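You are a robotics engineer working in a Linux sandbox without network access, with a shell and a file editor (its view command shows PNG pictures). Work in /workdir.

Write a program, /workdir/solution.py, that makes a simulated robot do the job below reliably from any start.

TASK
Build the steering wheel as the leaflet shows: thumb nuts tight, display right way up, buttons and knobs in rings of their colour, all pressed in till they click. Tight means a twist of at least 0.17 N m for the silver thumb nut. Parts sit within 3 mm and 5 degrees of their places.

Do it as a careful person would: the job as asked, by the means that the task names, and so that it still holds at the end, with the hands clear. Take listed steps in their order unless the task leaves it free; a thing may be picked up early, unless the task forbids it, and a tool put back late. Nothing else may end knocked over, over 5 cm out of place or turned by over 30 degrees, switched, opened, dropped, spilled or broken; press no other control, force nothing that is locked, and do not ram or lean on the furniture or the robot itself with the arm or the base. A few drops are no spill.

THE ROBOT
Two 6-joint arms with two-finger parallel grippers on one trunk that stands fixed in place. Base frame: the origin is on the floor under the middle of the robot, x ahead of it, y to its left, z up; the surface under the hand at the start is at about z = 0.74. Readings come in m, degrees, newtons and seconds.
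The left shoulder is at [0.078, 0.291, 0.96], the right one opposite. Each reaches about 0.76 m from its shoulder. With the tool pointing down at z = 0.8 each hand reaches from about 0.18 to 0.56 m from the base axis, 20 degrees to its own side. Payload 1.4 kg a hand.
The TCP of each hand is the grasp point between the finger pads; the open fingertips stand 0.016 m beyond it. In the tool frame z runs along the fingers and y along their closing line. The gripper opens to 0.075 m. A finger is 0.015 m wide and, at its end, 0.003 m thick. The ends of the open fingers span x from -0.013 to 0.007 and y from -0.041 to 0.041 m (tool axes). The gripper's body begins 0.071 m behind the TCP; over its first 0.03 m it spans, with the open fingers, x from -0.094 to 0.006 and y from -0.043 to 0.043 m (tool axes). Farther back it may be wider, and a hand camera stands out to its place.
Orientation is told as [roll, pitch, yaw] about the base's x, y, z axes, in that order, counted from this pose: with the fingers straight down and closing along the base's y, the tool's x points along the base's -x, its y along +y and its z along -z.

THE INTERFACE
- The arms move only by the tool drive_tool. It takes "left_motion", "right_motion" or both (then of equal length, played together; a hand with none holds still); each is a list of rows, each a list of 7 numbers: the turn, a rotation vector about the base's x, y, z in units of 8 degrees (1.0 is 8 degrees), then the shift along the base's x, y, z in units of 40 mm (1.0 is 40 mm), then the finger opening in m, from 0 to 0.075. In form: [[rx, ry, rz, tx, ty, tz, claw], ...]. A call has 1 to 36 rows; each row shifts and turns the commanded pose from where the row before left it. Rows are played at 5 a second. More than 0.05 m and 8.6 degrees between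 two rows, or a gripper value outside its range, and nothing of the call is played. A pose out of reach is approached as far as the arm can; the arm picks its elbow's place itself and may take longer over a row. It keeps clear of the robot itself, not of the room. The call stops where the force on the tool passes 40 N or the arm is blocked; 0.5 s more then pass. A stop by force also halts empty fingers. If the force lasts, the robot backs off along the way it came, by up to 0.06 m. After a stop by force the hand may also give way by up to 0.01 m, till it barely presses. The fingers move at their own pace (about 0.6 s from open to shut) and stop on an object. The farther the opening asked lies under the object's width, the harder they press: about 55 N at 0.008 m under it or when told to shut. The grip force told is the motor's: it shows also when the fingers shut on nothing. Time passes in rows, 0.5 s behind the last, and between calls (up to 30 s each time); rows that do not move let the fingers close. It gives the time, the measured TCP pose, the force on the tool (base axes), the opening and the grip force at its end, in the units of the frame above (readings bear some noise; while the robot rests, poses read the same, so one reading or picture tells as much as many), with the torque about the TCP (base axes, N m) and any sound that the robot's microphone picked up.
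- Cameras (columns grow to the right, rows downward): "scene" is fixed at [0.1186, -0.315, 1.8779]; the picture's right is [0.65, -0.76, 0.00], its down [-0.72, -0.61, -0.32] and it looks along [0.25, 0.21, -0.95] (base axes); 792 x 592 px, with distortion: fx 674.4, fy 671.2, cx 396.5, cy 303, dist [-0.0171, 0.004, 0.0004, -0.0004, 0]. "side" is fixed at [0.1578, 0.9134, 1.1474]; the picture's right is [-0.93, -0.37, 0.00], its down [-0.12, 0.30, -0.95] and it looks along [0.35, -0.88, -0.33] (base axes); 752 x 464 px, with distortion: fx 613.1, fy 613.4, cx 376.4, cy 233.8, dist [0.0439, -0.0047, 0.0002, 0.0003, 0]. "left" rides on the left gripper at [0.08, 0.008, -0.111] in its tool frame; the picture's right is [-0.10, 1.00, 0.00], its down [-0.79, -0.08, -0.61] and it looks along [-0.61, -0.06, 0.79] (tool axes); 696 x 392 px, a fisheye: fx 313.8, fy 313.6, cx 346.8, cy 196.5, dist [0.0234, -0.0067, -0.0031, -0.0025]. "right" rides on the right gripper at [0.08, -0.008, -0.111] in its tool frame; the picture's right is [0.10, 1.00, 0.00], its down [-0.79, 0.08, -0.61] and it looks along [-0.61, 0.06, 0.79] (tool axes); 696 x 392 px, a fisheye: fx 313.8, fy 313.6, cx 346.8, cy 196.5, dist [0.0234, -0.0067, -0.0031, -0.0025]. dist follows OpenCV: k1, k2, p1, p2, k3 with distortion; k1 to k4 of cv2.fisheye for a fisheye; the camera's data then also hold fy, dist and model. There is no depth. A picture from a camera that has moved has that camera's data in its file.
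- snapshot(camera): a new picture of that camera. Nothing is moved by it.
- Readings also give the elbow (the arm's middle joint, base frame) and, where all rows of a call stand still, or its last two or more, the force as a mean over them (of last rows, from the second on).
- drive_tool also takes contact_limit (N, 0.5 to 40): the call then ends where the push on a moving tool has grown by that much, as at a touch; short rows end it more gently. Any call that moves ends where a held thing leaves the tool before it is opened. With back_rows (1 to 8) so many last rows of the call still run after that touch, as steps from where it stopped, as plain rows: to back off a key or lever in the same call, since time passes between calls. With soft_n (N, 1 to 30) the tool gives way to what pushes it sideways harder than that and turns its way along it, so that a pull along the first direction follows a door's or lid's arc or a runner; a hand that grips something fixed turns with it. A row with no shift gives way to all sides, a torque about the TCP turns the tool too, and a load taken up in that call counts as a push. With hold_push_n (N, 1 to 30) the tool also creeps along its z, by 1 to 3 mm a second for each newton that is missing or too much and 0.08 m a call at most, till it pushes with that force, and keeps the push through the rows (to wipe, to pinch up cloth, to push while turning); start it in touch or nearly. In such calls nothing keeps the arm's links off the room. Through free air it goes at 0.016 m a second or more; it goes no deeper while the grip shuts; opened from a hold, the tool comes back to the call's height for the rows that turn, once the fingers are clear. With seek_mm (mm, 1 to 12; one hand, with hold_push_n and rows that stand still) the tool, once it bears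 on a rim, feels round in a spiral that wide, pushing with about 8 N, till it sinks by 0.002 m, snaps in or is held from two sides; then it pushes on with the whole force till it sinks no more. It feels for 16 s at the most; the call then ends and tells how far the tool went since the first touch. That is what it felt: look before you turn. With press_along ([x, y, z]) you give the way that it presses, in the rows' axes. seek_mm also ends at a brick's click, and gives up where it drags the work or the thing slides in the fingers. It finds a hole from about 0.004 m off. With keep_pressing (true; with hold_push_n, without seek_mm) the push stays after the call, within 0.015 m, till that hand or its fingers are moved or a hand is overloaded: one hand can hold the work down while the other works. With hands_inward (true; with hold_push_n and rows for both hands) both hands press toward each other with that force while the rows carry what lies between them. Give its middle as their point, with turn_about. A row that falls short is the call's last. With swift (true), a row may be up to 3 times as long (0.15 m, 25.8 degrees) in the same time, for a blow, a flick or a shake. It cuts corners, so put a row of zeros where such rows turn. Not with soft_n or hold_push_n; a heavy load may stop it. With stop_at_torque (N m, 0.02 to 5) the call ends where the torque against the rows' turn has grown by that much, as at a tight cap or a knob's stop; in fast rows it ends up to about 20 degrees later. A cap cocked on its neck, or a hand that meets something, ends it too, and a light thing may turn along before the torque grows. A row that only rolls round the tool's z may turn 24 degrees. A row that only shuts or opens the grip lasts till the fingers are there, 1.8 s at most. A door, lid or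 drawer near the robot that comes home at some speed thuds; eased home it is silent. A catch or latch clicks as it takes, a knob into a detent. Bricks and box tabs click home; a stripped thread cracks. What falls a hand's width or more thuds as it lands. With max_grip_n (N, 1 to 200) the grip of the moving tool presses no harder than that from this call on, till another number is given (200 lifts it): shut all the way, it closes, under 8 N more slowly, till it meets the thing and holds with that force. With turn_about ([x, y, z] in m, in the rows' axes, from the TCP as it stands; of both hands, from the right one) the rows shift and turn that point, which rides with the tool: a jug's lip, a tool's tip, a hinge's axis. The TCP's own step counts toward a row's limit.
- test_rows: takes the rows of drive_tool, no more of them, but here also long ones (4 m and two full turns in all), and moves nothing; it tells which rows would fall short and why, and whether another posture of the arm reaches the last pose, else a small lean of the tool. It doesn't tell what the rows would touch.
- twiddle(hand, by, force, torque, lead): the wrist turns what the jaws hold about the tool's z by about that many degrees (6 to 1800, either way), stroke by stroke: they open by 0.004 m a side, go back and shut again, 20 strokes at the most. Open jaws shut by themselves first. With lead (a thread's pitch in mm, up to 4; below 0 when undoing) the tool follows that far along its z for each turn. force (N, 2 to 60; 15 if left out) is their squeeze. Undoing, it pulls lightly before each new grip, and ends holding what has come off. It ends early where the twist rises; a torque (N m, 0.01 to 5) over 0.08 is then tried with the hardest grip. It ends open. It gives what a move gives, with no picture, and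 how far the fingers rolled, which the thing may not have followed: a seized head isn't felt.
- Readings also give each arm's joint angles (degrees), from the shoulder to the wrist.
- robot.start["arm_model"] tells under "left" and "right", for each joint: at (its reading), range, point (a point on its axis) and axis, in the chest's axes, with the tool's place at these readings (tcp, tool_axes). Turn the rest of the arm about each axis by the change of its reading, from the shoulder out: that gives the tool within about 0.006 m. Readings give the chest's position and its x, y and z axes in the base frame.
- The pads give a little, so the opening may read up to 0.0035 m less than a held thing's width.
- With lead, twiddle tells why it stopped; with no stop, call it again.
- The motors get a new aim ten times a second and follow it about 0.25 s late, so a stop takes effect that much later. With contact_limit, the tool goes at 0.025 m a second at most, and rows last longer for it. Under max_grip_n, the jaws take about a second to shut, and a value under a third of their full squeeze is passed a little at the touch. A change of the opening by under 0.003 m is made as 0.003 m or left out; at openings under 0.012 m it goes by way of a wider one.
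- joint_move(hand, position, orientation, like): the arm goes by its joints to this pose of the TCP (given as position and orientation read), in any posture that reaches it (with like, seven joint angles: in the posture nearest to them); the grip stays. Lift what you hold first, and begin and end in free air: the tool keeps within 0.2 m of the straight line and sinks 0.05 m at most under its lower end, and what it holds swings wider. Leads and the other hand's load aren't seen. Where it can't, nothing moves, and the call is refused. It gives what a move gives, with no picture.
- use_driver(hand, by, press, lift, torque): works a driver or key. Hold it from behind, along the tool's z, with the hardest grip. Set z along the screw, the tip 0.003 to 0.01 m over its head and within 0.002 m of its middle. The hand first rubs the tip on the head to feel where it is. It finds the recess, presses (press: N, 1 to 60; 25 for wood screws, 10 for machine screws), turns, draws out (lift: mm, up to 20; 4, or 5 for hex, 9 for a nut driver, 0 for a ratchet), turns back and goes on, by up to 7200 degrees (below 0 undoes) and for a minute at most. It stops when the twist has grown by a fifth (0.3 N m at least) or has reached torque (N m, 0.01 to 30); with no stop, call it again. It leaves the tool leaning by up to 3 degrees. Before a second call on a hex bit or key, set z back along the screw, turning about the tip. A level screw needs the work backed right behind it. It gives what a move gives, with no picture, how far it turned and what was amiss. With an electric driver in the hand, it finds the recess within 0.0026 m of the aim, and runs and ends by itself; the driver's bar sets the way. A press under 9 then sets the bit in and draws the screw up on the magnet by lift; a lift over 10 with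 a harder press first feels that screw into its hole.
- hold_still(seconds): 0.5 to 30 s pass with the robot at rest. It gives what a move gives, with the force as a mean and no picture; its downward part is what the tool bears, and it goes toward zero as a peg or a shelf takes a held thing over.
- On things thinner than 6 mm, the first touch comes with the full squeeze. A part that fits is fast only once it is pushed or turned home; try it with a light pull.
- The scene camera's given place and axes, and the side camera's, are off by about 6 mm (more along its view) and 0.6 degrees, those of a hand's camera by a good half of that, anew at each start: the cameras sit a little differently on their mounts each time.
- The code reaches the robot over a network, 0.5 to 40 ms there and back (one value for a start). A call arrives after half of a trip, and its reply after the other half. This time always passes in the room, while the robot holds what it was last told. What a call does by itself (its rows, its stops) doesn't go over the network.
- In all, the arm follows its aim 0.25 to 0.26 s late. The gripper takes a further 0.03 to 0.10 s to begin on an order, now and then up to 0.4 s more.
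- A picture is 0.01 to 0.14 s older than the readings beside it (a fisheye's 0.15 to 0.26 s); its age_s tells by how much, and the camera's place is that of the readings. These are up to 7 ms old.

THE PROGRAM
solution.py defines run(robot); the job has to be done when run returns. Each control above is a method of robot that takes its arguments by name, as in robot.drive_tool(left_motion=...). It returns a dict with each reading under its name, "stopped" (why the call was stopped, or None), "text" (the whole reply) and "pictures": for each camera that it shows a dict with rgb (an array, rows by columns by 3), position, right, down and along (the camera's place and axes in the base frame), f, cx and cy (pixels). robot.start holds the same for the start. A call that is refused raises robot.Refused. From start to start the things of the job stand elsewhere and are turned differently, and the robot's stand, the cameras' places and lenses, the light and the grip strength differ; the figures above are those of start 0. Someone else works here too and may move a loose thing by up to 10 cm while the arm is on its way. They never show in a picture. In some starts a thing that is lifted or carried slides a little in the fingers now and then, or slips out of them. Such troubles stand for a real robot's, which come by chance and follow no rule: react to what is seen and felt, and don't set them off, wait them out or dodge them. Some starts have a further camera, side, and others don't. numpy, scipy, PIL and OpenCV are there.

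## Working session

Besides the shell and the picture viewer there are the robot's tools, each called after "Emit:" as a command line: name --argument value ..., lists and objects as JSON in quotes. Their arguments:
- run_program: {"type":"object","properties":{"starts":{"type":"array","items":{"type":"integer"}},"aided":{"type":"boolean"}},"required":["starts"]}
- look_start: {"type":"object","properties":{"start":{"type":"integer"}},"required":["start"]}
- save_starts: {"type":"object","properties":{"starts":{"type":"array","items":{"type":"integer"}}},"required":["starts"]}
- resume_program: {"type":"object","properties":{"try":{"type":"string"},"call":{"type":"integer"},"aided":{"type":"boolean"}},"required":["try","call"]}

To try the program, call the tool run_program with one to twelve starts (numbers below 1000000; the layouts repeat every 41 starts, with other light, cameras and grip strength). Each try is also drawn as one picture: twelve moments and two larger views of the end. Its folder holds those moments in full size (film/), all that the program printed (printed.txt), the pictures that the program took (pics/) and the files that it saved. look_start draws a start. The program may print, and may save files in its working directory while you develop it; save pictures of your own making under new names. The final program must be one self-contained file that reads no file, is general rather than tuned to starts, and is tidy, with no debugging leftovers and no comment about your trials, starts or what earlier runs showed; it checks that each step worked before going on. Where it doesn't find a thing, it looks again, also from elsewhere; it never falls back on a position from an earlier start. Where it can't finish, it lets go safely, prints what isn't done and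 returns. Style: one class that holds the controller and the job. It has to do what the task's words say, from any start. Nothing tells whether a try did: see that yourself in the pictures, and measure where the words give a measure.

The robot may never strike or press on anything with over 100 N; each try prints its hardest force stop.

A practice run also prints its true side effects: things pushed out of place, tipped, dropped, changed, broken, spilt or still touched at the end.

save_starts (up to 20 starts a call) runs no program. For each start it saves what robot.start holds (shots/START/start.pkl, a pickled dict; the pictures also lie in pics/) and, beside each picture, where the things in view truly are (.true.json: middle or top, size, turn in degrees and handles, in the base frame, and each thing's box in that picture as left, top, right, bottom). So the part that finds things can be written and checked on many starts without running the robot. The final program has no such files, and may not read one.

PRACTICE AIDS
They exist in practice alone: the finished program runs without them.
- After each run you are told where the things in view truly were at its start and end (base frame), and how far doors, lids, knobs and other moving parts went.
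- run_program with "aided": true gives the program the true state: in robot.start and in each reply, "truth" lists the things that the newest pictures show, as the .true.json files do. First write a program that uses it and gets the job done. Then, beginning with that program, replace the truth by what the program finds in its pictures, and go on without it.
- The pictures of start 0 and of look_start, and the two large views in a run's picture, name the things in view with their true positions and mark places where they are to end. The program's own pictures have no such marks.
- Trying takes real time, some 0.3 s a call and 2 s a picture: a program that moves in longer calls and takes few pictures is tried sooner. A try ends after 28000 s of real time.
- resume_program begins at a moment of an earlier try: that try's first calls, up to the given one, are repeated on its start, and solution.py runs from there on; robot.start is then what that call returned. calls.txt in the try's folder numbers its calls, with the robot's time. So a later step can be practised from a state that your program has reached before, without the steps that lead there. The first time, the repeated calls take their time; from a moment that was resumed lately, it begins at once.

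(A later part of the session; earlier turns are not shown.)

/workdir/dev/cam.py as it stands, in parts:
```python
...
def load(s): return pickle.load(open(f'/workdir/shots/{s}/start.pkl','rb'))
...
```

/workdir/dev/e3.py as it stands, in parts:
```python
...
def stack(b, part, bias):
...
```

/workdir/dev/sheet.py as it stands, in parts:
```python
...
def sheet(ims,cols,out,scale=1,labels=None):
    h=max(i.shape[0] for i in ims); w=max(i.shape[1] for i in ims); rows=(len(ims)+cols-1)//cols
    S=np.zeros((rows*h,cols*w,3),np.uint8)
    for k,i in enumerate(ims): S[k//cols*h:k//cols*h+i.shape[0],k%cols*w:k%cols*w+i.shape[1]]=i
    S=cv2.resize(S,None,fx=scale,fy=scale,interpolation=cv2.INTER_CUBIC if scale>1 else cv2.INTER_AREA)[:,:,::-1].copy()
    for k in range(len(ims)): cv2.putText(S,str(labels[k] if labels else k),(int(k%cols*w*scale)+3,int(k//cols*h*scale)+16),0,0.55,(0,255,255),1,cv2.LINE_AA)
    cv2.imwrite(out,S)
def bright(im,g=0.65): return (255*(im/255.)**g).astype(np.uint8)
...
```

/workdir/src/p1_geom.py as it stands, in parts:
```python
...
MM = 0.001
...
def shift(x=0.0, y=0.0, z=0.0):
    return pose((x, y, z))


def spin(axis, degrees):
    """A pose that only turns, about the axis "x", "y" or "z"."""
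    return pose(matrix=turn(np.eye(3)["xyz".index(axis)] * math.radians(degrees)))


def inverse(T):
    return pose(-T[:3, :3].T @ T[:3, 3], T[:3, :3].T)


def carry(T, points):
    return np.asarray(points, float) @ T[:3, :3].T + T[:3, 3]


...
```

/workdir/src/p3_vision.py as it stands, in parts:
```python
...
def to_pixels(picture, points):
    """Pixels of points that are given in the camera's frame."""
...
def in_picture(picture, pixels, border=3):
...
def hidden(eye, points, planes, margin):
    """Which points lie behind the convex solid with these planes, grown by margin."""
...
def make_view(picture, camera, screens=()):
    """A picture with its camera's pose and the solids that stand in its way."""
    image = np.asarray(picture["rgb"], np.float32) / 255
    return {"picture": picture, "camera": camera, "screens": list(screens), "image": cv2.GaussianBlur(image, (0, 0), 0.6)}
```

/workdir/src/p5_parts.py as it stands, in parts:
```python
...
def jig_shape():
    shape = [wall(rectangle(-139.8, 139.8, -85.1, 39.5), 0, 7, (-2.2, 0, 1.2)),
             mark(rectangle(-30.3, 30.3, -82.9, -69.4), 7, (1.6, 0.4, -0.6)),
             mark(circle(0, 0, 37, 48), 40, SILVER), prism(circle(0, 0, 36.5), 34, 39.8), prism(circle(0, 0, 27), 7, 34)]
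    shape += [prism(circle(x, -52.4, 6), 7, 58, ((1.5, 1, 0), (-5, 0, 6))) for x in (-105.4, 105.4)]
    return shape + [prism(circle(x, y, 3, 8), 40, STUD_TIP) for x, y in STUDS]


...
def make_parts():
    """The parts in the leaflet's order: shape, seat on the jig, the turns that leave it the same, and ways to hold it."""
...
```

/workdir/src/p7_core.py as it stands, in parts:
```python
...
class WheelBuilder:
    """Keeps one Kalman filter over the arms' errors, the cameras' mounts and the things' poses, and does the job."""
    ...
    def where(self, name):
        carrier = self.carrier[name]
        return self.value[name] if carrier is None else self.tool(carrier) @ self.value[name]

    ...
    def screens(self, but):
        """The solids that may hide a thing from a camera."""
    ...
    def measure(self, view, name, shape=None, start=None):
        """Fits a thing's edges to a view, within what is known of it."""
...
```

```bash
cd /workdir && for f in hook aid aid2 e3 e5 e6 e7 core; do echo "=== $f"; cat dev/$f.py; done
```

```text
=== hook
# ---- practice hooks
import pickle, time as _time
np.set_printoptions(precision=1, suppress=True, linewidth=220)
U6 = np.array([1e3, 1e3, 1e3, 57.3, 57.3, 57.3])
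_W = WheelBuilder
_state = dict(n=0, calls=0, t0=_time.time(), truth=None)
_log = open('log.txt', 'w')
def say(*a): print(f"[{_state['calls']}]", *a, file=_log, flush=True)
class _Spy:
    def __init__(s, robot): s._r = robot; s.start = robot.start; s.Refused = robot.Refused; _state['truth'] = robot.start.get('truth')
    def __getattr__(s, name):
        f = getattr(s._r, name)
        def call(**kw):
            r = f(**kw); _state['calls'] += 1
            if r.get('truth'): _state['truth'] = r['truth']
            extra = {k: v for k, v in r.items() if 'joints allow' not in k and k not in ('taken', 'stops so far') and k not in ('text', 'pictures', 'truth', 'stopped', 'time', 'chest position', 'chest axes') and not k.startswith(('left_', 'right_', 'left joints', 'right joints', 'taken', 'stopped in'))}
            if r.get('stopped') or extra: say('  reply', name, (r.get('stopped') or '').replace('the force on the tool changed by as much as was asked; the commanded pose now lies on the row\'s line, as far along as the tool got', 'TOUCH'), extra or '')
            return r
        return call
_init = _W.__init__
def _init2(self, robot): _init(self, _Spy(robot))
_W.__init__ = _init2
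_snap = _W.snap
def _snap2(self, camera):
    v = _snap(self, camera); _state['n'] += 1; v['n'] = _state['calls']
    v['draw'] = cv2.resize((255 * (v['picture']['rgb'] / 255.) ** .75).astype(np.uint8), None, fx=2, fy=2, interpolation=cv2.INTER_CUBIC)
    cv2.imwrite(f"o{v['n']:04d}.jpg", v['draw'][:, :, ::-1])
    pickle.dump(dict(picture=v['picture'], name=camera, belief={k: getattr(self, k) for k in ('value', 'carrier', 'slot', 'spread', 'angles', 'held', 'opening', 'told_mount')},
                     shapes=list(self.shapes), reading={k: x for k, x in self.reading.items() if k not in ('pictures', 'text', 'truth')}, truth=_state['truth']), open(f"s{v['n']:04d}.pkl", 'wb'))
    return v
_W.snap = _snap2
_observe = _W.observe
def _observe2(self, view, name, least=0.5, shape=None):
    box = []; m = self.measure
    self.measure = lambda *a, **k: box.append(m(*a, **k)) or box[-1]
    good = _observe(self, view, name, least, shape); del self.measure
    f = box[-1]; view['camera'] = self.where(view['name'] + ' camera')
    t = edge_table(view, shape or self.shapes[name], self.where(name), self.screens(name), 3)
    if t is not None:
        ok = (t['weights'] * np.exp(-.5 * (t['offsets'] / .8) ** 2)).sum(1) > .2
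        for p, o in zip(t['pixels'], ok): cv2.circle(view['draw'], tuple(np.round(((p + .5) * 2 - .5) * 8).astype(int)), 7, ((0, 255, 0) if good else (255, 255, 0)) if o else (255, 0, 255), -1, cv2.LINE_AA, 3)
        cv2.imwrite(f"o{view['n']:04d}.jpg", view['draw'][:, :, ::-1])
    say(f"  see {view['name'][0]} {name} {'ok' if good else 'NO'} {f['share']:.2f} n{f['count']}", f['step'] * U6, 'sd', np.sqrt(np.diag(f['doubt'])) * U6)
    return good
_W.observe = _observe2
STATE = None
def checkpoint(b):
    b.take_reading(b.robot.hold_still(seconds=.5)); say('CHECKPOINT')
    d = {k: v for k, v in b.__dict__.items() if k not in ('robot', 'parts', 'jig_shape', 'shapes', 'reading')}
    d['shapes'] = {k: (None if k in [p['name'] for p in b.parts] + ['jig'] else v) for k, v in b.shapes.items()}; d['calls'] = _state['calls']
    pickle.dump(d, open(f"c{_state['calls']:04d}.pkl", 'wb'))
def restore(robot):
    import base64, zlib
    d = pickle.loads(zlib.decompress(base64.b64decode(STATE))); _state['calls'] = d.pop('calls')
    b = WheelBuilder.__new__(WheelBuilder); b.__dict__.update(d); b.robot = _Spy(robot); b.reading = robot.start
    b.parts, b.jig_shape = make_parts(), jig_shape(); own = {p['name']: p['shape'] for p in b.parts}; own['jig'] = b.jig_shape
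    b.shapes = {k: own[k] if v is None else v for k, v in d['shapes'].items()}
    if 'aim' not in d: b.aim = {h: told_tool(b.reading, h) for h in HANDS}
    return b
=== aid
NAMES = {'paddle bar': ('shift paddle bar', (0, -.4, 2)), 'spacer': ('wheel spacer', (0, -8, 7)), 'wheel plate': ('steering wheel plate', (0, 11, 2)), 'clamp plate': ('clamp plate', (0, -8, 4)), 'display': ('dash display', (0, 0, 4))}
for _c in BUTTONS: NAMES[_c + ' button'] = (_c + ' push button', (0, 0, .5))
for _c in KNOBS: NAMES[_c + ' knob'] = (_c + ' rotary knob', (0, 0, 3))
for _i in range(3): NAMES[f'thumb nut {_i + 1}'] = ('silver thumb nut', (0, 0, 6.3))
def true_pose(truth, name):
    if name not in NAMES: return None
    n, c = NAMES[name]; L = [t for t in truth if t['name'] == n]; i = int(name[-1]) - 1 if 'nut' in name else 0
    if len(L) <= i: return None
    t = L[i]; return pose(t['centre']) @ spin('z', t['yaw']) @ spin('x', t['tilt']) @ pose(-np.array(c) * MM)
def show(T): return np.r_[T[:3, 3] * 1e3, heading(T[:3, 0]), math.degrees(math.acos(min(T[2, 2], 1)))]
def showtool(T): return np.r_[T[:3, 3] * 1e3, heading(T[:3, 1]) - 90, math.degrees(math.asin(-T[2, 0])), math.degrees(math.asin(T[2, 1]))]
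def forces(b, h): return np.array(b.reading.get(h + '_mean force', b.reading[h + '_contact_force']))
def aim_camera(b, h, target, yaw, pitch, dist):
    T = tool_pose((0, 0, 0), yaw, pitch); C = T @ b.value[h + ' camera']
    look = unit(C[:3, 2] - .18 * C[:3, 1])
    return pose(target - look * dist - C[:3, 3]) @ T
def park(b, h):
    b.opening[h] = .075; b.travel(h, tool_pose((.27, .47 * side_of(h), .95), 0, 5))
def setup(b, J):
    b.believe('jig', shift(J[0], J[1], TABLE) @ spin('z', -90), spread_of(8, 8, .3, .05, .05, 1))
    b.shapes['jig'] = b.jig_shape; truth = b.robot.snapshot(camera='scene')['truth']
    for p in b.parts:
        T = true_pose(truth, p['name'])
        if T is not None: b.believe(p['name'], T, spread_of(6, 6, .5, .3, .3, 3)); b.shapes[p['name']] = p['shape']
def calibrate(b, h, n=5):
    J = b.where('jig'); target = carry(J, (0, -.025, .02)); az = heading(target - shoulder_of(h)); k = 0
    for dy, pitch, dist in ((0, 0, .27), (45, 20, .24), (-45, 20, .24), (0, 35, .22), (-80*side_of(h), -10, .26), (60*side_of(h), -10, .3))[:n]:
        T = aim_camera(b, h, target, az + dy, pitch, dist)
        if b.ease(h, T[None], .075, b.obstacles())[0] < .3: say('skip view'); continue
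        b.travel(h, T); v = b.snap(h)
        b.observe(v, h + ' fingers', .35, finger_edges(b.reading[h + '_grip_width']))
        if k == 0:
            fits = [b.measure(v, 'jig', start=shift(x, y) @ b.where('jig')) for x in (-.02, 0, .02) for y in (-.02, 0, .02)]
            f = max(fits, key=lambda f: f['share']); say('first', f['share'], f['step'] * U6); b.accept(f)
        else: b.observe(v, 'jig')
        k += 1
    say(h, 'offsets', np.degrees(b.value[h + ' offset']), 'jig', show(b.where('jig')))
=== aid2
def locate(b, part):
    name = part['name']; T = true_pose(_state['truth'], name)
    if T is not None and 'nut' not in name and np.linalg.norm(T[:3, 3] - b.where(name)[:3, 3]) > .012:
        say('MOVED', name); b.believe(name, T, spread_of(6, 6, .5, .3, .3, 3)); return True
def slow(b, h, T, pace=.12, **o):
    r = b.glide(h, T, pace, **o)
    say('  slow miss', step_between(T, b.tool(h)) * U6, forces(b, h), r[h + '_torque']); return r
def pick(b, part):
    name = part['name']
    while True:
        way = b.choose(part); h = way['hand']; say('====', name, h, way['score'], showtool(way['pose']))
        if b.tool(other(h))[1, 3] * side_of(h) > -.4: park(b, other(h))
        b.opening[h] = min(way['width'] + .012, .075)
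        b.travel(h, shift(z=.045) @ b.where(name) @ way['pose'])
        v = b.snap(h)
        if not locate(b, part): break
    b.observe(v, name)
    slow(b, h, shift(z=.025) @ b.where(name) @ way['pose'], .2); v = b.snap(h); b.observe(v, name)
    T = b.where(name) @ way['pose']
    slow(b, h, shift(z=.012) @ T); slow(b, h, T)
    before = inverse(b.tool(h)) @ b.where(name)
    w = b.grasp(h, 0); say('width', w, way['width'], b.reading[h + '_gripper_force'], forces(b, h))
    b.believe(name, before, spread_of(1.5, 2, 1.5, 2, 2, 2), h); b.held[h] = name
    slow(b, h, shift(z=.03) @ b.tool(h), .3); v = b.snap(h); b.observe(v, name)
    return way
def off(b, part, way): return step_between(b.seat_of(part) @ spin('z', way['turn']), b.where(part['name'])) * U6
def look(b, part, way):
    h, name = way['hand'], part['name']
    v = b.snap(h); b.loosen(name, spread_of(.3, .1, .3, .3, .5, .3)); b.observe(v, name); b.observe(v, 'jig')
    if 'wheel plate' != name and part['seat'][2, 3] > .06: b.observe(v, 'wheel plate')
    T = true_pose(_state['truth'], name)
    say('off', off(b, part, way), 'true', show(T) if T is not None else '')
def hover(b, part, way, clear, bias=(0, 0)):
    h, name = way['hand'], part['name']
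    goal = lambda z: shift(*bias, z) @ b.seat_of(part) @ spin('z', way['turn']) @ inverse(b.value[name])
    b.travel(h, goal(clear + .035)); look(b, part, way)
    slow(b, h, goal(clear + .018), .15); look(b, part, way)
    slow(b, h, goal(clear + .010)); look(b, part, way)
    slow(b, h, goal(clear + .004), .05)
    return goal
def seek(b, h, push=8, mm=4):
    r = b.drive(h, [b.aim[h]] * 2, 1., hold_push_n=push, seek_mm=mm, press_along=[0, 0, -1]); say('seek', forces(b, h))
=== e3
def locate(b, part):
    name = part['name']; T = true_pose(_state['truth'], name)
    if T is not None and np.linalg.norm(T[:3, 3] - b.where(name)[:3, 3]) > .012:
        say('MOVED', name); b.believe(name, T, spread_of(6, 6, .5, .3, .3, 3)); return True
def slow(b, h, T, pace=.08, **o):
    r = b.drive(h, [b.told_for(h, T)], pace=pace, **o)
    say('  slow miss', step_between(T, b.tool(h)) * U6, forces(b, h), r[h + '_torque']); return r
def pick(b, part):
    name = part['name']
    while True:
        way = b.choose(part); h = way['hand']; say('====', name, h, way['score'], showtool(way['pose']))
        if b.tool(other(h))[1, 3] * side_of(h) > -.4: park(b, other(h))
        b.opening[h] = min(way['width'] + .012, .075)
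        b.travel(h, shift(z=.045) @ b.where(name) @ way['pose'])
        v = b.snap(h)
        if not locate(b, part): break
    b.observe(v, name)
    slow(b, h, shift(z=.025) @ b.where(name) @ way['pose'], .2); v = b.snap(h); b.observe(v, name)
    T = b.where(name) @ way['pose']
    slow(b, h, shift(z=.012) @ T); slow(b, h, T)
    before = inverse(b.tool(h)) @ b.where(name)
    w = b.grasp(h, 0); say('width', w, way['width'], b.reading[h + '_gripper_force'], forces(b, h))
    b.believe(name, before, spread_of(1.5, 2, 1.5, 2, 2, 2), h); b.held[h] = name
    slow(b, h, shift(z=.03) @ b.tool(h), .3); v = b.snap(h); b.observe(v, name)
    return way
def off(b, part, way): return step_between(b.seat_of(part) @ spin('z', way['turn']), b.where(part['name'])) * U6
def look(b, part, way):
    h, name = way['hand'], part['name']
    v = b.snap(h); b.loosen(name, spread_of(.3, .1, .3, .3, .5, .3)); b.observe(v, name); b.observe(v, 'jig')
    if 'wheel plate' != name and part['seat'][2, 3] > .06: b.observe(v, 'wheel plate')
    T = true_pose(_state['truth'], name)
    say('off', off(b, part, way), 'true', show(T) if T is not None else '')
def hover(b, part, way, clear, bias=(0, 0)):
    h, name = way['hand'], part['name']
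    goal = lambda z: shift(*bias, z) @ b.seat_of(part) @ spin('z', way['turn']) @ inverse(b.value[name])
    b.travel(h, goal(clear + .035)); look(b, part, way)
    slow(b, h, goal(clear + .018), .15); look(b, part, way)
    slow(b, h, goal(clear + .010)); look(b, part, way)
    slow(b, h, goal(clear + .004), .05)
    return goal
def seek(b, h, push=8, mm=4):
    r = b.drive(h, [], rest=2, hold_push_n=push, seek_mm=mm, press_along=[0, 0, -1]); say('seek', r['text'][:600])
def stack(b, part, bias):
    way = pick(b, part); h, name = way['hand'], part['name']
    clear = STUD_TIP * MM - part['seat'][2, 3]
    goal = hover(b, part, way, clear, bias); checkpoint(b)
    r = slow(b, h, goal(clear - .008), .05, contact_limit=4); look(b, part, way)
    if off(b, part, way)[2] > clear * 1e3 - 4: seek(b, h); look(b, part, way)
    slow(b, h, shift(z=-off(b, part, way)[2] * MM - .002) @ b.tool(h), .15, contact_limit=8); look(b, part, way)
    b.grasp(h, way['width'] + .010); b.held[h] = None
    b.believe(name, b.seat_of(part), spread_of(.7, .7, .5, .3, .3, 1.2))
    slow(b, h, shift(z=.05) @ b.tool(h), .4); v = b.snap(h); b.observe(v, 'jig'); b.observe(v, name)
    say('placed', step_between(b.seat_of(part), b.where(name)) * U6, show(b.where('jig')), show(true_pose(_state['truth'], name)))
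    checkpoint(b)
def run(robot):
    b = WheelBuilder(robot); b.believe('jig', shift(.487, -.043, TABLE) @ spin('z', -90), spread_of(8, 8, .3, .05, .05, 1))
    for h in HANDS: park(b, h)
    setup(b, (.487, -.043))
    for h in ('right', 'left'):
        calibrate(b, h, 6)
        if h == 'right': park(b, h)
    for part in b.parts[:4]: stack(b, part, (0, 0))
=== e5
def nuts():
    return [(t['foot_top_z'][0], t['yaw'], t['tilt']) for t in _state['truth'] if 'nut' in t['name'] and t['centre'][2] > .8]
def run(robot):
    b = restore(robot); part = b.parts[4]; h = 'right'; name = part['name']
    b.held[h] = None; b.shapes.pop(name); seat = b.seat_of(part)[:3, 3]
    say(forces(b, h), showtool(b.tool(h)))
    b.drive(h, [b.aim[h]] * 3, 1., soft_n=1); say('soft', forces(b, h), showtool(b.tool(h)))
    b.grasp(h, .036); say('open', forces(b, h), showtool(b.tool(h)))
    rise = .006; turned = 0; P = holds([((0, 0), 0, 22, 0)], 4, [10])['poses'][0]
    true_at = lambda yaw: pose(seat + UP * rise) @ spin('z', yaw) @ P
    at = lambda yaw: b.told_for(h, true_at(yaw))
    def swing(a, c, rate, opening, wait=1, trust=0, rest=0, **o):
        path = [at(a)] * wait + [at(a + (c - a) * s) for s in eased(abs(c - a) / rate)] + [at(c)] * rest
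        b.opening[h] = opening; b.drive(h, path, trust, swift=True, **o)
        say(f'swing {c} {opening}', step_between(path[-1], told_tool(b.reading, h)) * U6, forces(b, h), b.reading[h + '_torque'], b.reading[h + '_grip_width'], b.reading[h + '_gripper_force'], b.reading['time'])
        return heading(b.tool(h)[:3, 1]) - 90 - heading(true_at(0)[:3, 1]) + 90
    yaw = 115
    slow(b, h, true_at(yaw), .4); slow(b, h, true_at(yaw))
    for k, rate in enumerate([10, 14, 18, 22] + [14] * 12):
        swing(yaw, 120, rate, .036, trust=.4, rest=1); yaw = wrap(swing(120, -65, rate, .018, 2, stop_at_torque=.3)); turned += 185; rise = max(.006 - turned / 360e3, 0)
        b.snap(h); say(nuts(), yaw)
        if b.reading['stopped'] and k > 8: break
    checkpoint(b)
    for squeeze in (.020, .019, .018, .017, .015, 0):
        swing(yaw, 60, 14, .036, trust=.4, rest=1)
        for a in (60, 50, 40): swing(a, a - (10 if a > 40 else 30), 5, squeeze, 2 if a == 60 else 0)
        yaw = 10; b.snap(h); say(nuts())
=== e6
def press(b, part, way, clear):
    h, name = way['hand'], part['name']
    goal = hover(b, part, way, clear)
    r = slow(b, h, goal(clear - .014), .08, contact_limit=4); look(b, part, way)
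    t0 = b.reading['time']; seek(b, h, 8); say('took', b.reading['time'] - t0); look(b, part, way)
    for F in (20, 30):
        t0 = b.reading['time']; r = b.drive(h, [b.aim[h]] * 6, 1., hold_push_n=F, press_along=[0, 0, -1]); say('push', F, forces(b, h), r[h + '_torque'], b.reading['time'] - t0, off(b, part, way))
    look(b, part, way)
    slow(b, h, b.tool(h), .3)
    b.grasp(h, way['width'] + .010); b.held[h] = None
    b.believe(name, b.seat_of(part), spread_of(.7, .7, 3, .3, .3, 1.2))
    slow(b, h, shift(z=.04) @ b.tool(h), .4); v = b.snap(h); b.observe(v, 'wheel plate'); b.observe(v, name)
    say('placed', step_between(b.seat_of(part), b.where(name)) * U6, show(true_pose(_state['truth'], name)))
def look(b, part, way):
    h, name = way['hand'], part['name']
    v = b.snap(h); b.loosen(name, spread_of(.3, .1, .3, .3, .5, .3)); b.observe(v, name); b.observe(v, 'wheel plate')
    T = true_pose(_state['truth'], name)
    say('off', off(b, part, way), 'true', show(T) if T is not None else '')
def run(robot):
    b = restore(robot); h = 'right'; b.grasp(h, .036); slow(b, h, shift(z=.05) @ b.tool(h), .5)
    P = {p['name']: p for p in b.parts}
    for name, clear in (('blue button', .012), ('purple knob', .008), ('gold knob', .008), ('display', .008)):
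        part = P[name]
        if b.choose(part) is None: say('no way', name); continue
        way = pick(b, part); press(b, part, way, clear); checkpoint(b)
=== e7
def run(robot):
    b = WheelBuilder(robot)
    def go(h, x, y, z, yaw, pitch):
        s = side_of(h); T = tool_pose((x, y * s, z), yaw * s, pitch); b.travel(h, T); say(h, joint_room(arm_angles(h, T)), np.degrees(arm_angles(h, T)), step_between(T, b.tool(h)) * U6)
    for h in HANDS: b.snap(h)
    for h in HANDS: go(h, .15, .54, 1., 70, 0)
    b.snap('scene')
    for h in HANDS:
        for p in ((.33, .46, .98, 0, -10), (.50, .33, .97, 0, 0), (.46, .05, .96, -15, 5), (.25, .10, .98, -20, -20)):
            go(h, *p); b.snap(h)
        go(h, .15, .54, 1., 70, 0)
=== core
import pickle,sys
import glob
exec(compile(''.join(open(f).read() for f in sorted(glob.glob('/workdir/src/p*.py'))),'src','exec'))
from sheet import sheet,bright
DOWN=np.diag([-1.,1.,-1.])
def read(r,h): return pose(r[h+'_position'],Rotation.from_euler('xyz',r[h+'_orientation'],degrees=True).as_matrix()@DOWN)
def gripper(w,g=0.0):
    S=[]
    for s in (1,-1):
        h=w*500
        P=[(7,0,16),(-4,0,16),(7,2.5,16),(-4,2.5,16),(7,0,-62),(7,30,-62),(-75,0,-62),(-75,28,-62)]
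        S.append(solid([(x,s*(y+h),z) for x,y,z in P]))
    S.append(prism(rectangle(-94,12,-70,70),-90,-56))
    return S
def hview(l,camera=None):
    p=l['pic']; C=told_camera(p); U,_,V=np.linalg.svd(C[:3,:3]); C[:3,:3]=U@V
    if l['cam'] not in HANDS: return make_view(p,C)
    T=read(l['read'],l['cam'])
    if camera is not None: T=camera@inverse(C)@T; C=camera
    return make_view(p,C,screens_of(gripper(l['read'][l['cam']+'_grip_width']),T))
def draw(view,shape,T,screens=(),k=2,im=None,crop=False):
    if im is None: im=cv2.resize(bright(view['picture']['rgb'],.8),None,fx=k,fy=k,interpolation=cv2.INTER_CUBIC)
    t=edge_table(view,shape,T,screens,3)
    if t is None: return im
    ok=(t['weights']*np.exp(-.5*(t['offsets']/.8)**2)).sum(1)>.2
    for p,o in zip(t['pixels'],ok): cv2.circle(im,tuple(np.round(((p+.5)*k-.5)*8).astype(int)),8,(0,255,0) if o else (255,0,255),-1,cv2.LINE_AA,3)
    if crop:
        c=(t['pixels'].min(0)+t['pixels'].max(0))/2*k; im=cv2.getRectSubPix(im,(crop,crop),tuple(map(float,c)))
    return im
def cov(*s): 
    s=np.array(s,float); return np.diag(np.r_[s[:3]*MM,np.radians(s[3:])]**2)
def learn(build,par,free,obs,iters=4,spread=None,verbose=True,wide=0):
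    """obs: list of [view, T_expected, T_fit]; joint refinement of the dimensions"""
    for it in range(iters):
        shape=build(par); alt=[build({**par,k:par[k]+1e-4}) for k in free]
        H=np.eye(len(free))*0.05; g=np.zeros(len(free)); rs=[]
        for o in obs:
            view,T0,T=o[:3]; sp=spread if len(o)<4 else o[3]
            w=max(1.0,(wide or 1.8)*(1-it/max(iters-3,1)))
            t=edge_table(view,shape,T,(),int(2.5*w+2))
            if t is None: continue
            T=o[2]=nudge(T,settle_edges(t,np.linalg.inv(sp),step_between(T,T0),[w]*4)[0])
            t=edge_table(view,shape,T,(),int(2.5*w+2))
            if t is None: continue
            b=t['weights']*np.exp(-.5*(t['offsets']/w)**2); tot=b.sum(1); tr=tot/(tot+.15); r=(b*t['offsets']).sum(1)/(tot+1e-9)
            eye=carry(inverse(T),view['camera'][:3,3]); P0=visible_edges(shape,eye)[0]; Jp=np.zeros((len(r),len(free)))
            for j,a in enumerate(alt):
                P1=visible_edges(a,eye)[0]
                if P1.shape!=P0.shape: continue
                d=(P1-P0)[t['keep']]@T[:3,:3].T/1e-4; d[np.linalg.norm(d,axis=1)>0.02]=0
                Jp[:,j]=(d*t['jacobian'][:,:3]).sum(1)
            J=t['jacobian']; pri=np.linalg.inv(sp); A=J.T@(J*tr[:,None])+pri; B=J.T@(Jp*tr[:,None]); ga=J.T@(tr*r)+pri@step_between(T,T0)
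            H+=Jp.T@(Jp*tr[:,None])-B.T@np.linalg.solve(A,B); g+=Jp.T@(tr*r)-B.T@np.linalg.solve(A,ga); rs.append((np.sqrt((tr*r*r).sum()/tr.sum()),tr.mean()/.85))
        d=np.linalg.solve(H,g)
        for k,x in zip(free,d): par[k]+=x
    if verbose:
        print('rms,share',np.round(np.mean(rs,0),3),'min share',np.round(np.min(rs,0)[1],2)); sd=np.sqrt(np.diag(np.linalg.inv(H)))
        print(' '.join(f'{k}={par[k]:.2f}({s:.2f})' for k,s in zip(free,sd)))
    return par
```

View /workdir/start0/pics/000_scene.png

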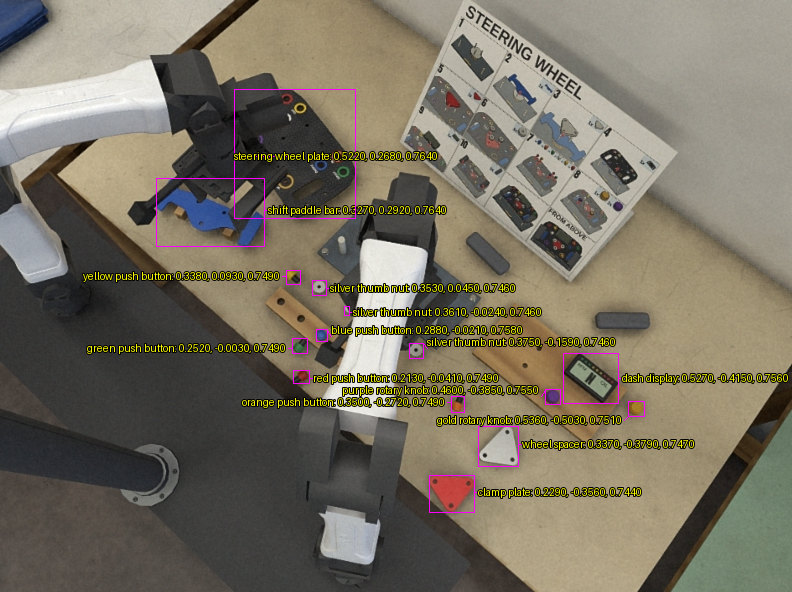

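```bash
cd /workdir && ls runs | tail -30; ls runs/017_start13; cat dev/sheet.py; cat > /tmp/a.py <<'E'
import sys; sys.path.insert(0,'/workdir/dev')
from core import *
ims=[]
for s in (1,13,26,38):
    d=pickle.load(open(f'runs/017_start{s}/s0005.pkl','rb')); ims.append(d['picture']['rgb'])
    print(d['picture']['rgb'].shape)
W=max(i.shape[1] for i in ims);H=max(i.shape[0] for i in ims)
ims=[np.pad(i,((0,H-i.shape[0]),(0,W-i.shape[1]),(0,0))) for i in ims]
cv2.imwrite('v/a.png',np.vstack([np.hstack(ims[:2]),np.hstack(ims[2:])])[:,:,::-1])
E
python /tmp/a.py
```

```text
002_start1
005_start0
006_start0
007_start0
008_start0
008_start17
009_start0
010_start0
011_start0
012_start0
013_start0
014_start0
015_start0
016_start0
017_start1
017_start13
017_start26
017_start38
calls.txt
film
film.png
o0001.jpg
o0002.jpg
o0005.jpg
o0007.jpg
o0009.jpg
o0011.jpg
o0013.jpg
o0016.jpg
o0018.jpg
o0020.jpg
o0022.jpg
pics
printed.txt
s0001.pkl
s0002.pkl
s0005.pkl
s0007.pkl
s0009.pkl
s0011.pkl
s0013.pkl
s0016.pkl
s0018.pkl
s0020.pkl
s0022.pkl
solution.py
import pickle,sys,cv2,numpy as np
def sheet(ims,cols,out,scale=1,labels=None):
    h=max(i.shape[0] for i in ims); w=max(i.shape[1] for i in ims); rows=(len(ims)+cols-1)//cols
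    S=np.zeros((rows*h,cols*w,3),np.uint8)
    for k,i in enumerate(ims): S[k//cols*h:k//cols*h+i.shape[0],k%cols*w:k%cols*w+i.shape[1]]=i
    S=cv2.resize(S,None,fx=scale,fy=scale,interpolation=cv2.INTER_CUBIC if scale>1 else cv2.INTER_AREA)[:,:,::-1].copy()
    for k in range(len(ims)): cv2.putText(S,str(labels[k] if labels else k),(int(k%cols*w*scale)+3,int(k//cols*h*scale)+16),0,0.55,(0,255,255),1,cv2.LINE_AA)
    cv2.imwrite(out,S)
def bright(im,g=0.65): return (255*(im/255.)**g).astype(np.uint8)
if __name__=='__main__':
    L=pickle.load(open(sys.argv[1]+'/log.pkl','rb')); I=[i for i,l in enumerate(L) if l['tag']==sys.argv[2]]
    sheet([bright(L[i]['pic']['rgb'],0.8) for i in I],int(sys.argv[3]),'/workdir/v/a.png',float(sys.argv[4]),I)
(592, 792, 3)
(592, 792, 3)
(592, 792, 3)
(592, 792, 3)
```

View /workdir/v/a.png

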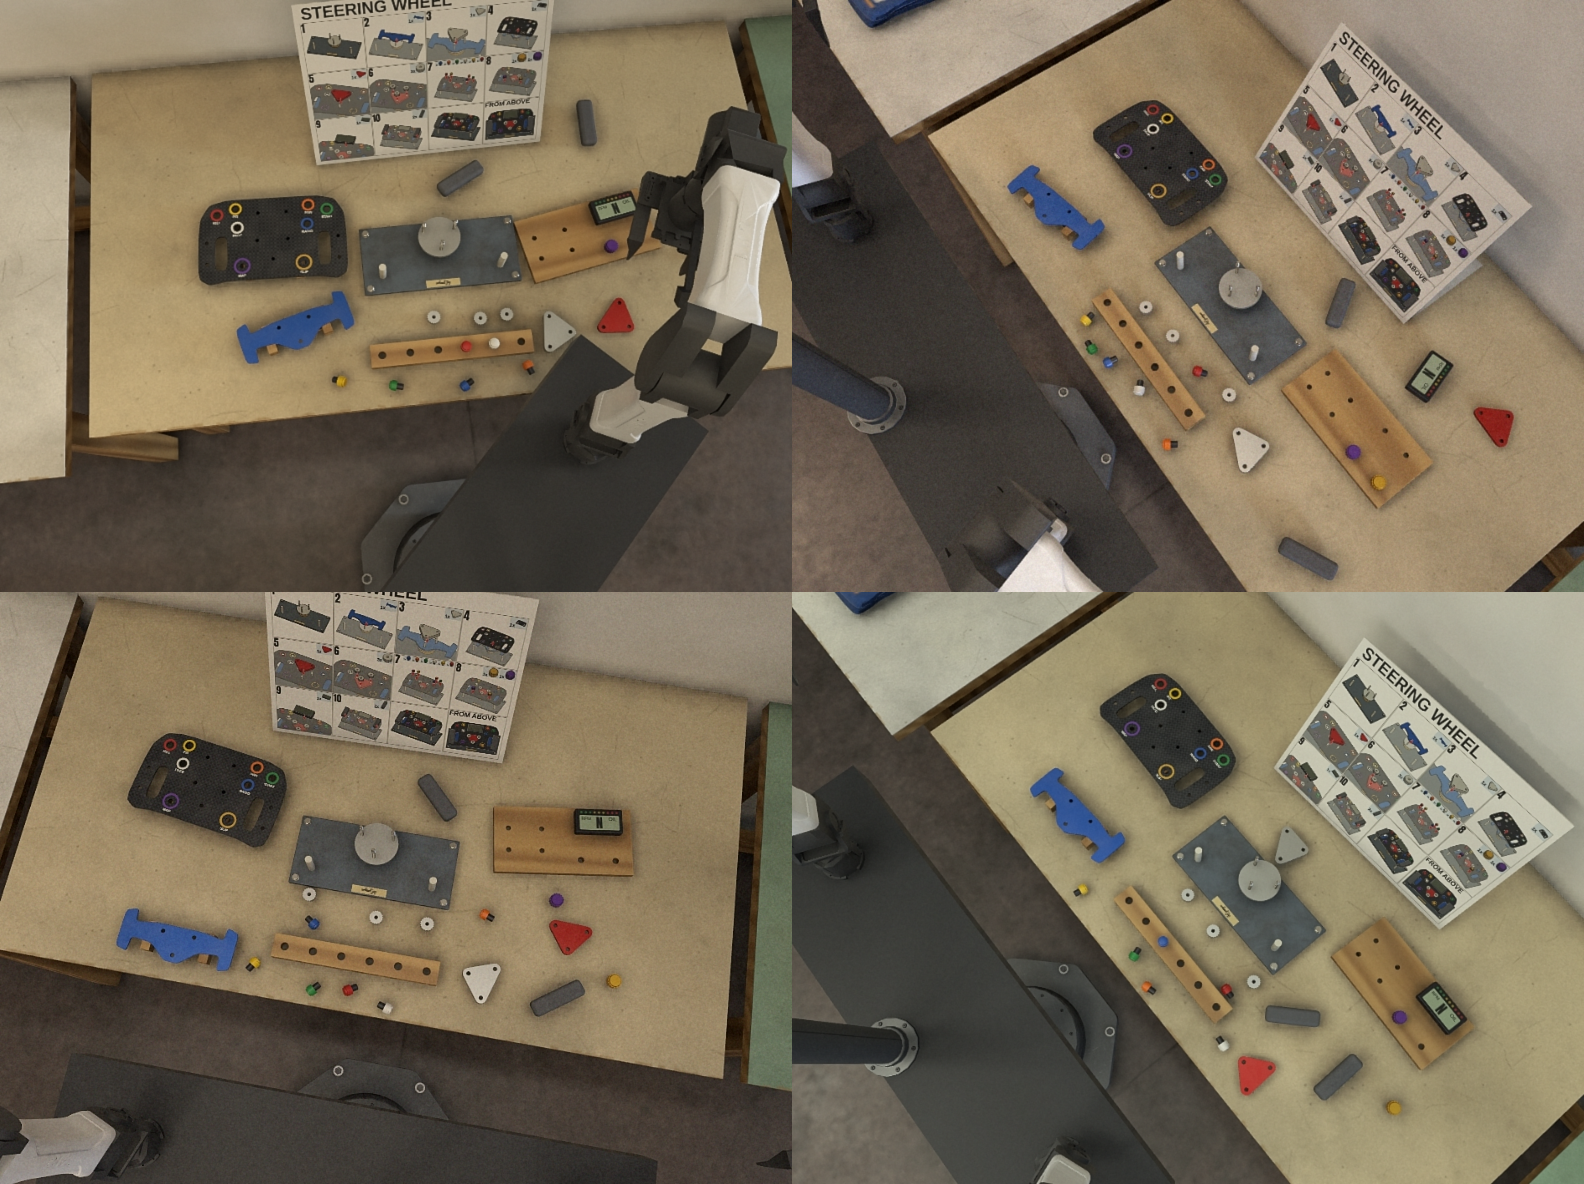

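```bash
cd /workdir && ls shots/3 shots/3/pics; python - <<'E'
import json,glob,collections,pickle
t=json.load(open(glob.glob('shots/3/pics/*scene*.true.json')[0]))
print(type(t), t.keys() if isinstance(t,dict) else len(t))
L=t if isinstance(t,list) else list(t.values())[0]
print(L[0]); 
c=collections.Counter()
for f in glob.glob('shots/*/pics/*.true.json'):
    t=json.load(open(f)); L=t if isinstance(t,list) else list(t.values())[0]
    for x in L: c[x['name']]+=1
print(c)
d=pickle.load(open('runs/017_start13/s0020.pkl','rb')); print([ (x['name'],x['centre'],x['yaw']) for x in d['truth']])
E
cat dev/tab.py; cat dev/t4.py
```

```text
shots/3:
pics
start.pkl

shots/3/pics:
000_left.json
000_left.png
000_left.true.json
000_right.json
000_right.png
000_right.true.json
000_scene.json
000_scene.png
000_scene.true.json
000_side.json
000_side.png
000_side.true.json
<class 'dict'> dict_keys(['time_s', 'things'])
import json,glob,collections,numpy as np
def truth(s):
    T={}
    for f in sorted(glob.glob(f'/workdir/shots/{s}/pics/*.true.json')):
        for t in json.load(open(f))['things']:
            T[(t['name'],tuple(t.get('centre',t.get('top',[0]))))]=t
    return list(T.values())
if __name__=='__main__':
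    A=collections.defaultdict(list)
    for s in range(40):
        for t in truth(s): A[t['name']].append((s,t))
    for n,l in A.items():
        c=np.array([t['centre'] for s,t in l])
        print(n,len(l),l[0][1]['size'],'x',c[:,0].min(),c[:,0].max(),'y',c[:,1].min(),c[:,1].max(),'z',sorted(set(c[:,2])),'tilt',collections.Counter(t['tilt'] for s,t in l), set(k for s,t in l for k in t))
    for n in ['steering wheel plate','shift paddle bar','dash display']:
        print(n,[(s,t['centre'][:2],t['yaw']) for s,t in A[n]])
from core import *
ims=[];lab=[]
for d in sorted(glob.glob('../runs/017_start*'))+['../runs/016_start0']:
    seen=set()
    for f in sorted(glob.glob(d+'/s*.pkl')):
        s=pickle.load(open(f,'rb'))
        for t in s['truth']:
            if t['name'] not in ('wheel grip',) and not any(k in t['name'] for k in ('button','knob','nut','plate','bar','spacer','display')): print('other',t)
            if t['name']=='wheel grip':
                key=tuple(t['centre'])
                if key not in seen: print(d[-8:],{k:v for k,v in t.items() if k!='box'})
                seen.add(key)
                p=s['picture']; c=carry(inverse(told_camera(p)),np.array(t['centre'])); px=to_pixels(p,c)
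                if s['name']!='scene' and np.linalg.norm(c)<.36 and in_picture(p,px,30) and px[1]<260:
                    ims.append(cv2.resize(cv2.getRectSubPix(bright(p['rgb'],.7),(140,140),tuple(map(float,px))),None,fx=2.2,fy=2.2,interpolation=cv2.INTER_CUBIC)); lab.append(f[-16:-4]+f" t{t['tilt']}")
sheet(ims[:15],5,'../v/a.png',1,lab)Traceback (most recent call last):
  File "<stdin>", line 5, in <module>
TypeError: 'float' object is not subscriptable
```

```bash
cd /workdir && python - <<'E'
import json,glob,collections,pickle
c=collections.Counter(); ex={}
for f in glob.glob('shots/*/pics/*.true.json'):
    for x in json.load(open(f))['things']: c[x['name']]+=1; ex[x['name']]=x
print(c); print(ex['red push button']); print(ex.get('wheel grip'))
d=pickle.load(open('runs/017_start13/s0020.pkl','rb')); print([ (x['name'],x['centre'],x['yaw']) for x in d['truth']])
E
cd dev; python t4.py
```

```text
Counter({'silver thumb nut': 564, 'shift paddle bar': 188, 'wheel spacer': 188, 'steering wheel plate': 188, 'clamp plate': 188, 'red push button': 188, 'yellow push button': 188, 'white push button': 188, 'green push button': 188, 'orange push button': 188, 'blue push button': 188, 'purple rotary knob': 188, 'gold rotary knob': 188, 'dash display': 188})
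{'name': 'red push button', 'centre': [0.213, -0.047, 0.749], 'size': [0.018, 0.018, 0.025], 'yaw': -177.0, 'tilt': 73, 'foot_top_z': [0.736, 0.761], 'box': [163, -12, 188, 16]}
None
[('shift paddle bar', [0.364, 0.185, 0.764], -78.0), ('wheel spacer', [0.388, -0.372, 0.747], 63.0), ('steering wheel plate', [0.581, 0.156, 0.764], -89.0), ('clamp plate', [0.745, -0.576, 0.744], 84.0), ('silver thumb nut', [0.388, -0.07, 0.746], 109.0), ('silver thumb nut', [0.395, -0.14, 0.746], -120.0), ('silver thumb nut', [0.411, -0.279, 0.746], 63.0), ('red push button', [0.396, -0.218, 0.749], -49.0), ('yellow push button', [0.295, -0.027, 0.749], 12.0), ('white push button', [0.298, -0.181, 0.749], 47.0), ('green push button', [0.271, -0.074, 0.749], 87.0), ('orange push button', [0.284, -0.288, 0.749], -36.0), ('blue push button', [0.284, -0.114, 0.749], -61.0), ('purple rotary knob', [0.514, -0.472, 0.755], -89.0), ('gold rotary knob', [0.514, -0.532, 0.755], -89.0), ('dash display', [0.7, -0.452, 0.752], -165.0)]
6_start0 {'name': 'wheel grip', 'centre': [0.647, -0.399, 0.754], 'size': [0.028, 0.092, 0.028], 'yaw': 40.0, 'tilt': 0, 'foot_top_z': [0.74, 0.768]}
```

View /workdir/v/a.png

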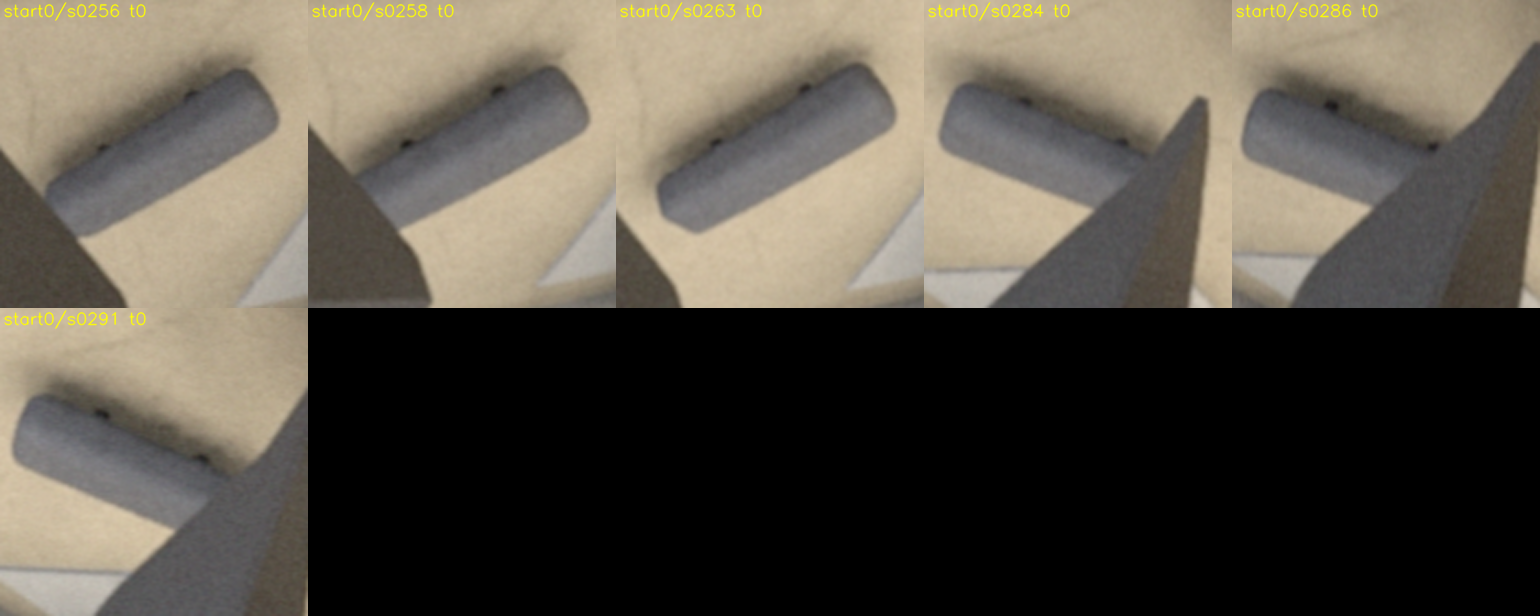

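```bash
cd /workdir && cat > dev/bel.py <<'E'
from core import *
def load(f):
    d=pickle.load(open(f,'rb')); b=WheelBuilder.__new__(WheelBuilder); b.__dict__.update(d['belief']); b.reading=d['reading']
    own={p['name']:p['shape'] for p in PARTS}; own['jig']=jig_shape(); b.shapes={k:own[k] for k in d['shapes'] if k in own}; b.parts=PARTS
    v={**make_view(d['picture'],b.where(d['name']+' camera')),'name':d['name']}
    return b,v,d
PARTS=make_parts()
def rect(v,T,x0,x1,y0,y1,k=3):
    X,Y=np.meshgrid(np.arange(x0,x1,1/k),np.arange(y1,y0,-1/k))
    P=carry(T,np.stack([X,Y,0*X],-1)*MM); px=to_pixels(v['picture'],carry(inverse(v['camera']),P))
    return cv2.remap(v['picture']['rgb'],px[...,0].astype(np.float32),px[...,1].astype(np.float32),cv2.INTER_CUBIC)
def grid(im,x0,x1,y0,y1,k=3,step=20):
    im=im.copy()
    for x in range(int(np.ceil(x0/step))*step,x1,step): cv2.line(im,(int((x-x0)*k),0),(int((x-x0)*k),8),(255,255,0)); cv2.putText(im,str(x),(int((x-x0)*k)-10,20),0,.35,(255,255,0))
    for y in range(int(np.ceil(y0/step))*step,y1,step): cv2.line(im,(0,int((y1-y)*k)),(8,int((y1-y)*k)),(255,255,0)); cv2.putText(im,str(y),(10,int((y1-y)*k)+4),0,.35,(255,255,0))
    return im
E
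cat > /tmp/a.py <<'E'
import sys; sys.path.insert(0,'/workdir/dev')
from bel import *
acc=[];
for f in sorted(glob.glob('runs/012_start0/s*.pkl')+glob.glob('runs/016_start0/s*.pkl')+glob.glob('runs/013_start0/s*.pkl')):
    b,v,d=load(f)
    if d['name']=='scene' or 'wheel plate' not in b.value: continue
    W=b.where('wheel plate')
    if np.linalg.norm(W[:3,3]-v['camera'][:3,3])>.3: continue
    fit=b.measure(v,'wheel plate')
    if fit['share']<.6 or fit['count']<150: continue
    T=fit['pose']@shift(z=.004); im=rect(v,T,-140,140,-75,100,4).astype(float)
    X,Y=np.meshgrid(np.arange(-140,140,1/4),np.arange(100,-75,-1/4)); P=carry(T,np.stack([X,Y,0*X],-1)*MM).reshape(-1,3)
    ok=in_picture(v['picture'],to_pixels(v['picture'],carry(inverse(v['camera']),P)))
    Ps=P.reshape(X.shape+(3,))[::8,::8].reshape(-1,3); hid=np.zeros(len(Ps),bool)
    for s in b.screens('wheel plate'): hid|=hidden(v['camera'][:3,3],Ps,s,.002)
    hid=cv2.resize(hid.reshape(X[::8,::8].shape).astype(np.uint8),X.shape[::-1],interpolation=cv2.INTER_NEAREST)>0
    w=(ok.reshape(X.shape)&~hid)/np.linalg.norm(P-v['camera'][:3,3],axis=1).reshape(X.shape)**6
    acc.append((im*w[...,None]).astype(np.float32)) if not acc else acc.__setitem__(0,acc[0]+im*w[...,None]); 
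    tot=w if 'tot' not in dir() else tot+w
im=(acc[0]/(tot[...,None]+1e-9)).clip(0,255).astype(np.uint8)
cv2.imwrite('v/a.png',grid(bright(im,.5),-140,140,-75,100,4,10)[:,:,::-1])
E
python /tmp/a.py
```

```text
(no output)
```

View /workdir/v/a.png

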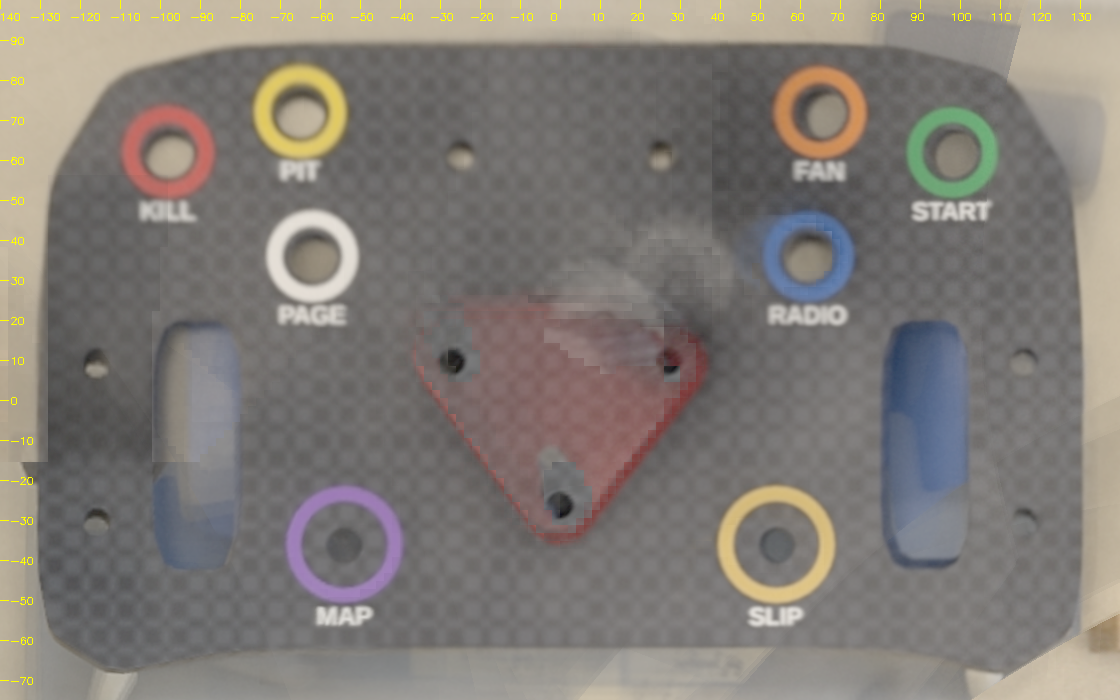

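```bash
cd /workdir && cat > /tmp/a.py <<'E'
import sys; sys.path.insert(0,'/workdir/dev')
from bel import *
b,v,d=load('runs/017_start13/s0005.pkl')
T=shift(0,0,.752)@spin('z',-90)
a=grid(rect(v,T,220,620,420,640,2.5),220,620,420,640,2.5)
T=shift(0,0,.758)@spin('z',-90)
c=grid(rect(v,T,-50,350,260,420,2.5),-50,350,260,420,2.5)
s=pickle.load(open('shots/13/start.pkl','rb'))['pictures']
e=s['side']['rgb'] if 'side' in s else pickle.load(open('shots/0/start.pkl','rb'))['pictures']['side']['rgb']
sheet([np.vstack([a,c]),np.vstack([e,pickle.load(open('shots/3/start.pkl','rb'))['pictures']['side']['rgb']])],2,'v/a.png',.85)
E
python /tmp/a.py
```

```text
(no output)
```

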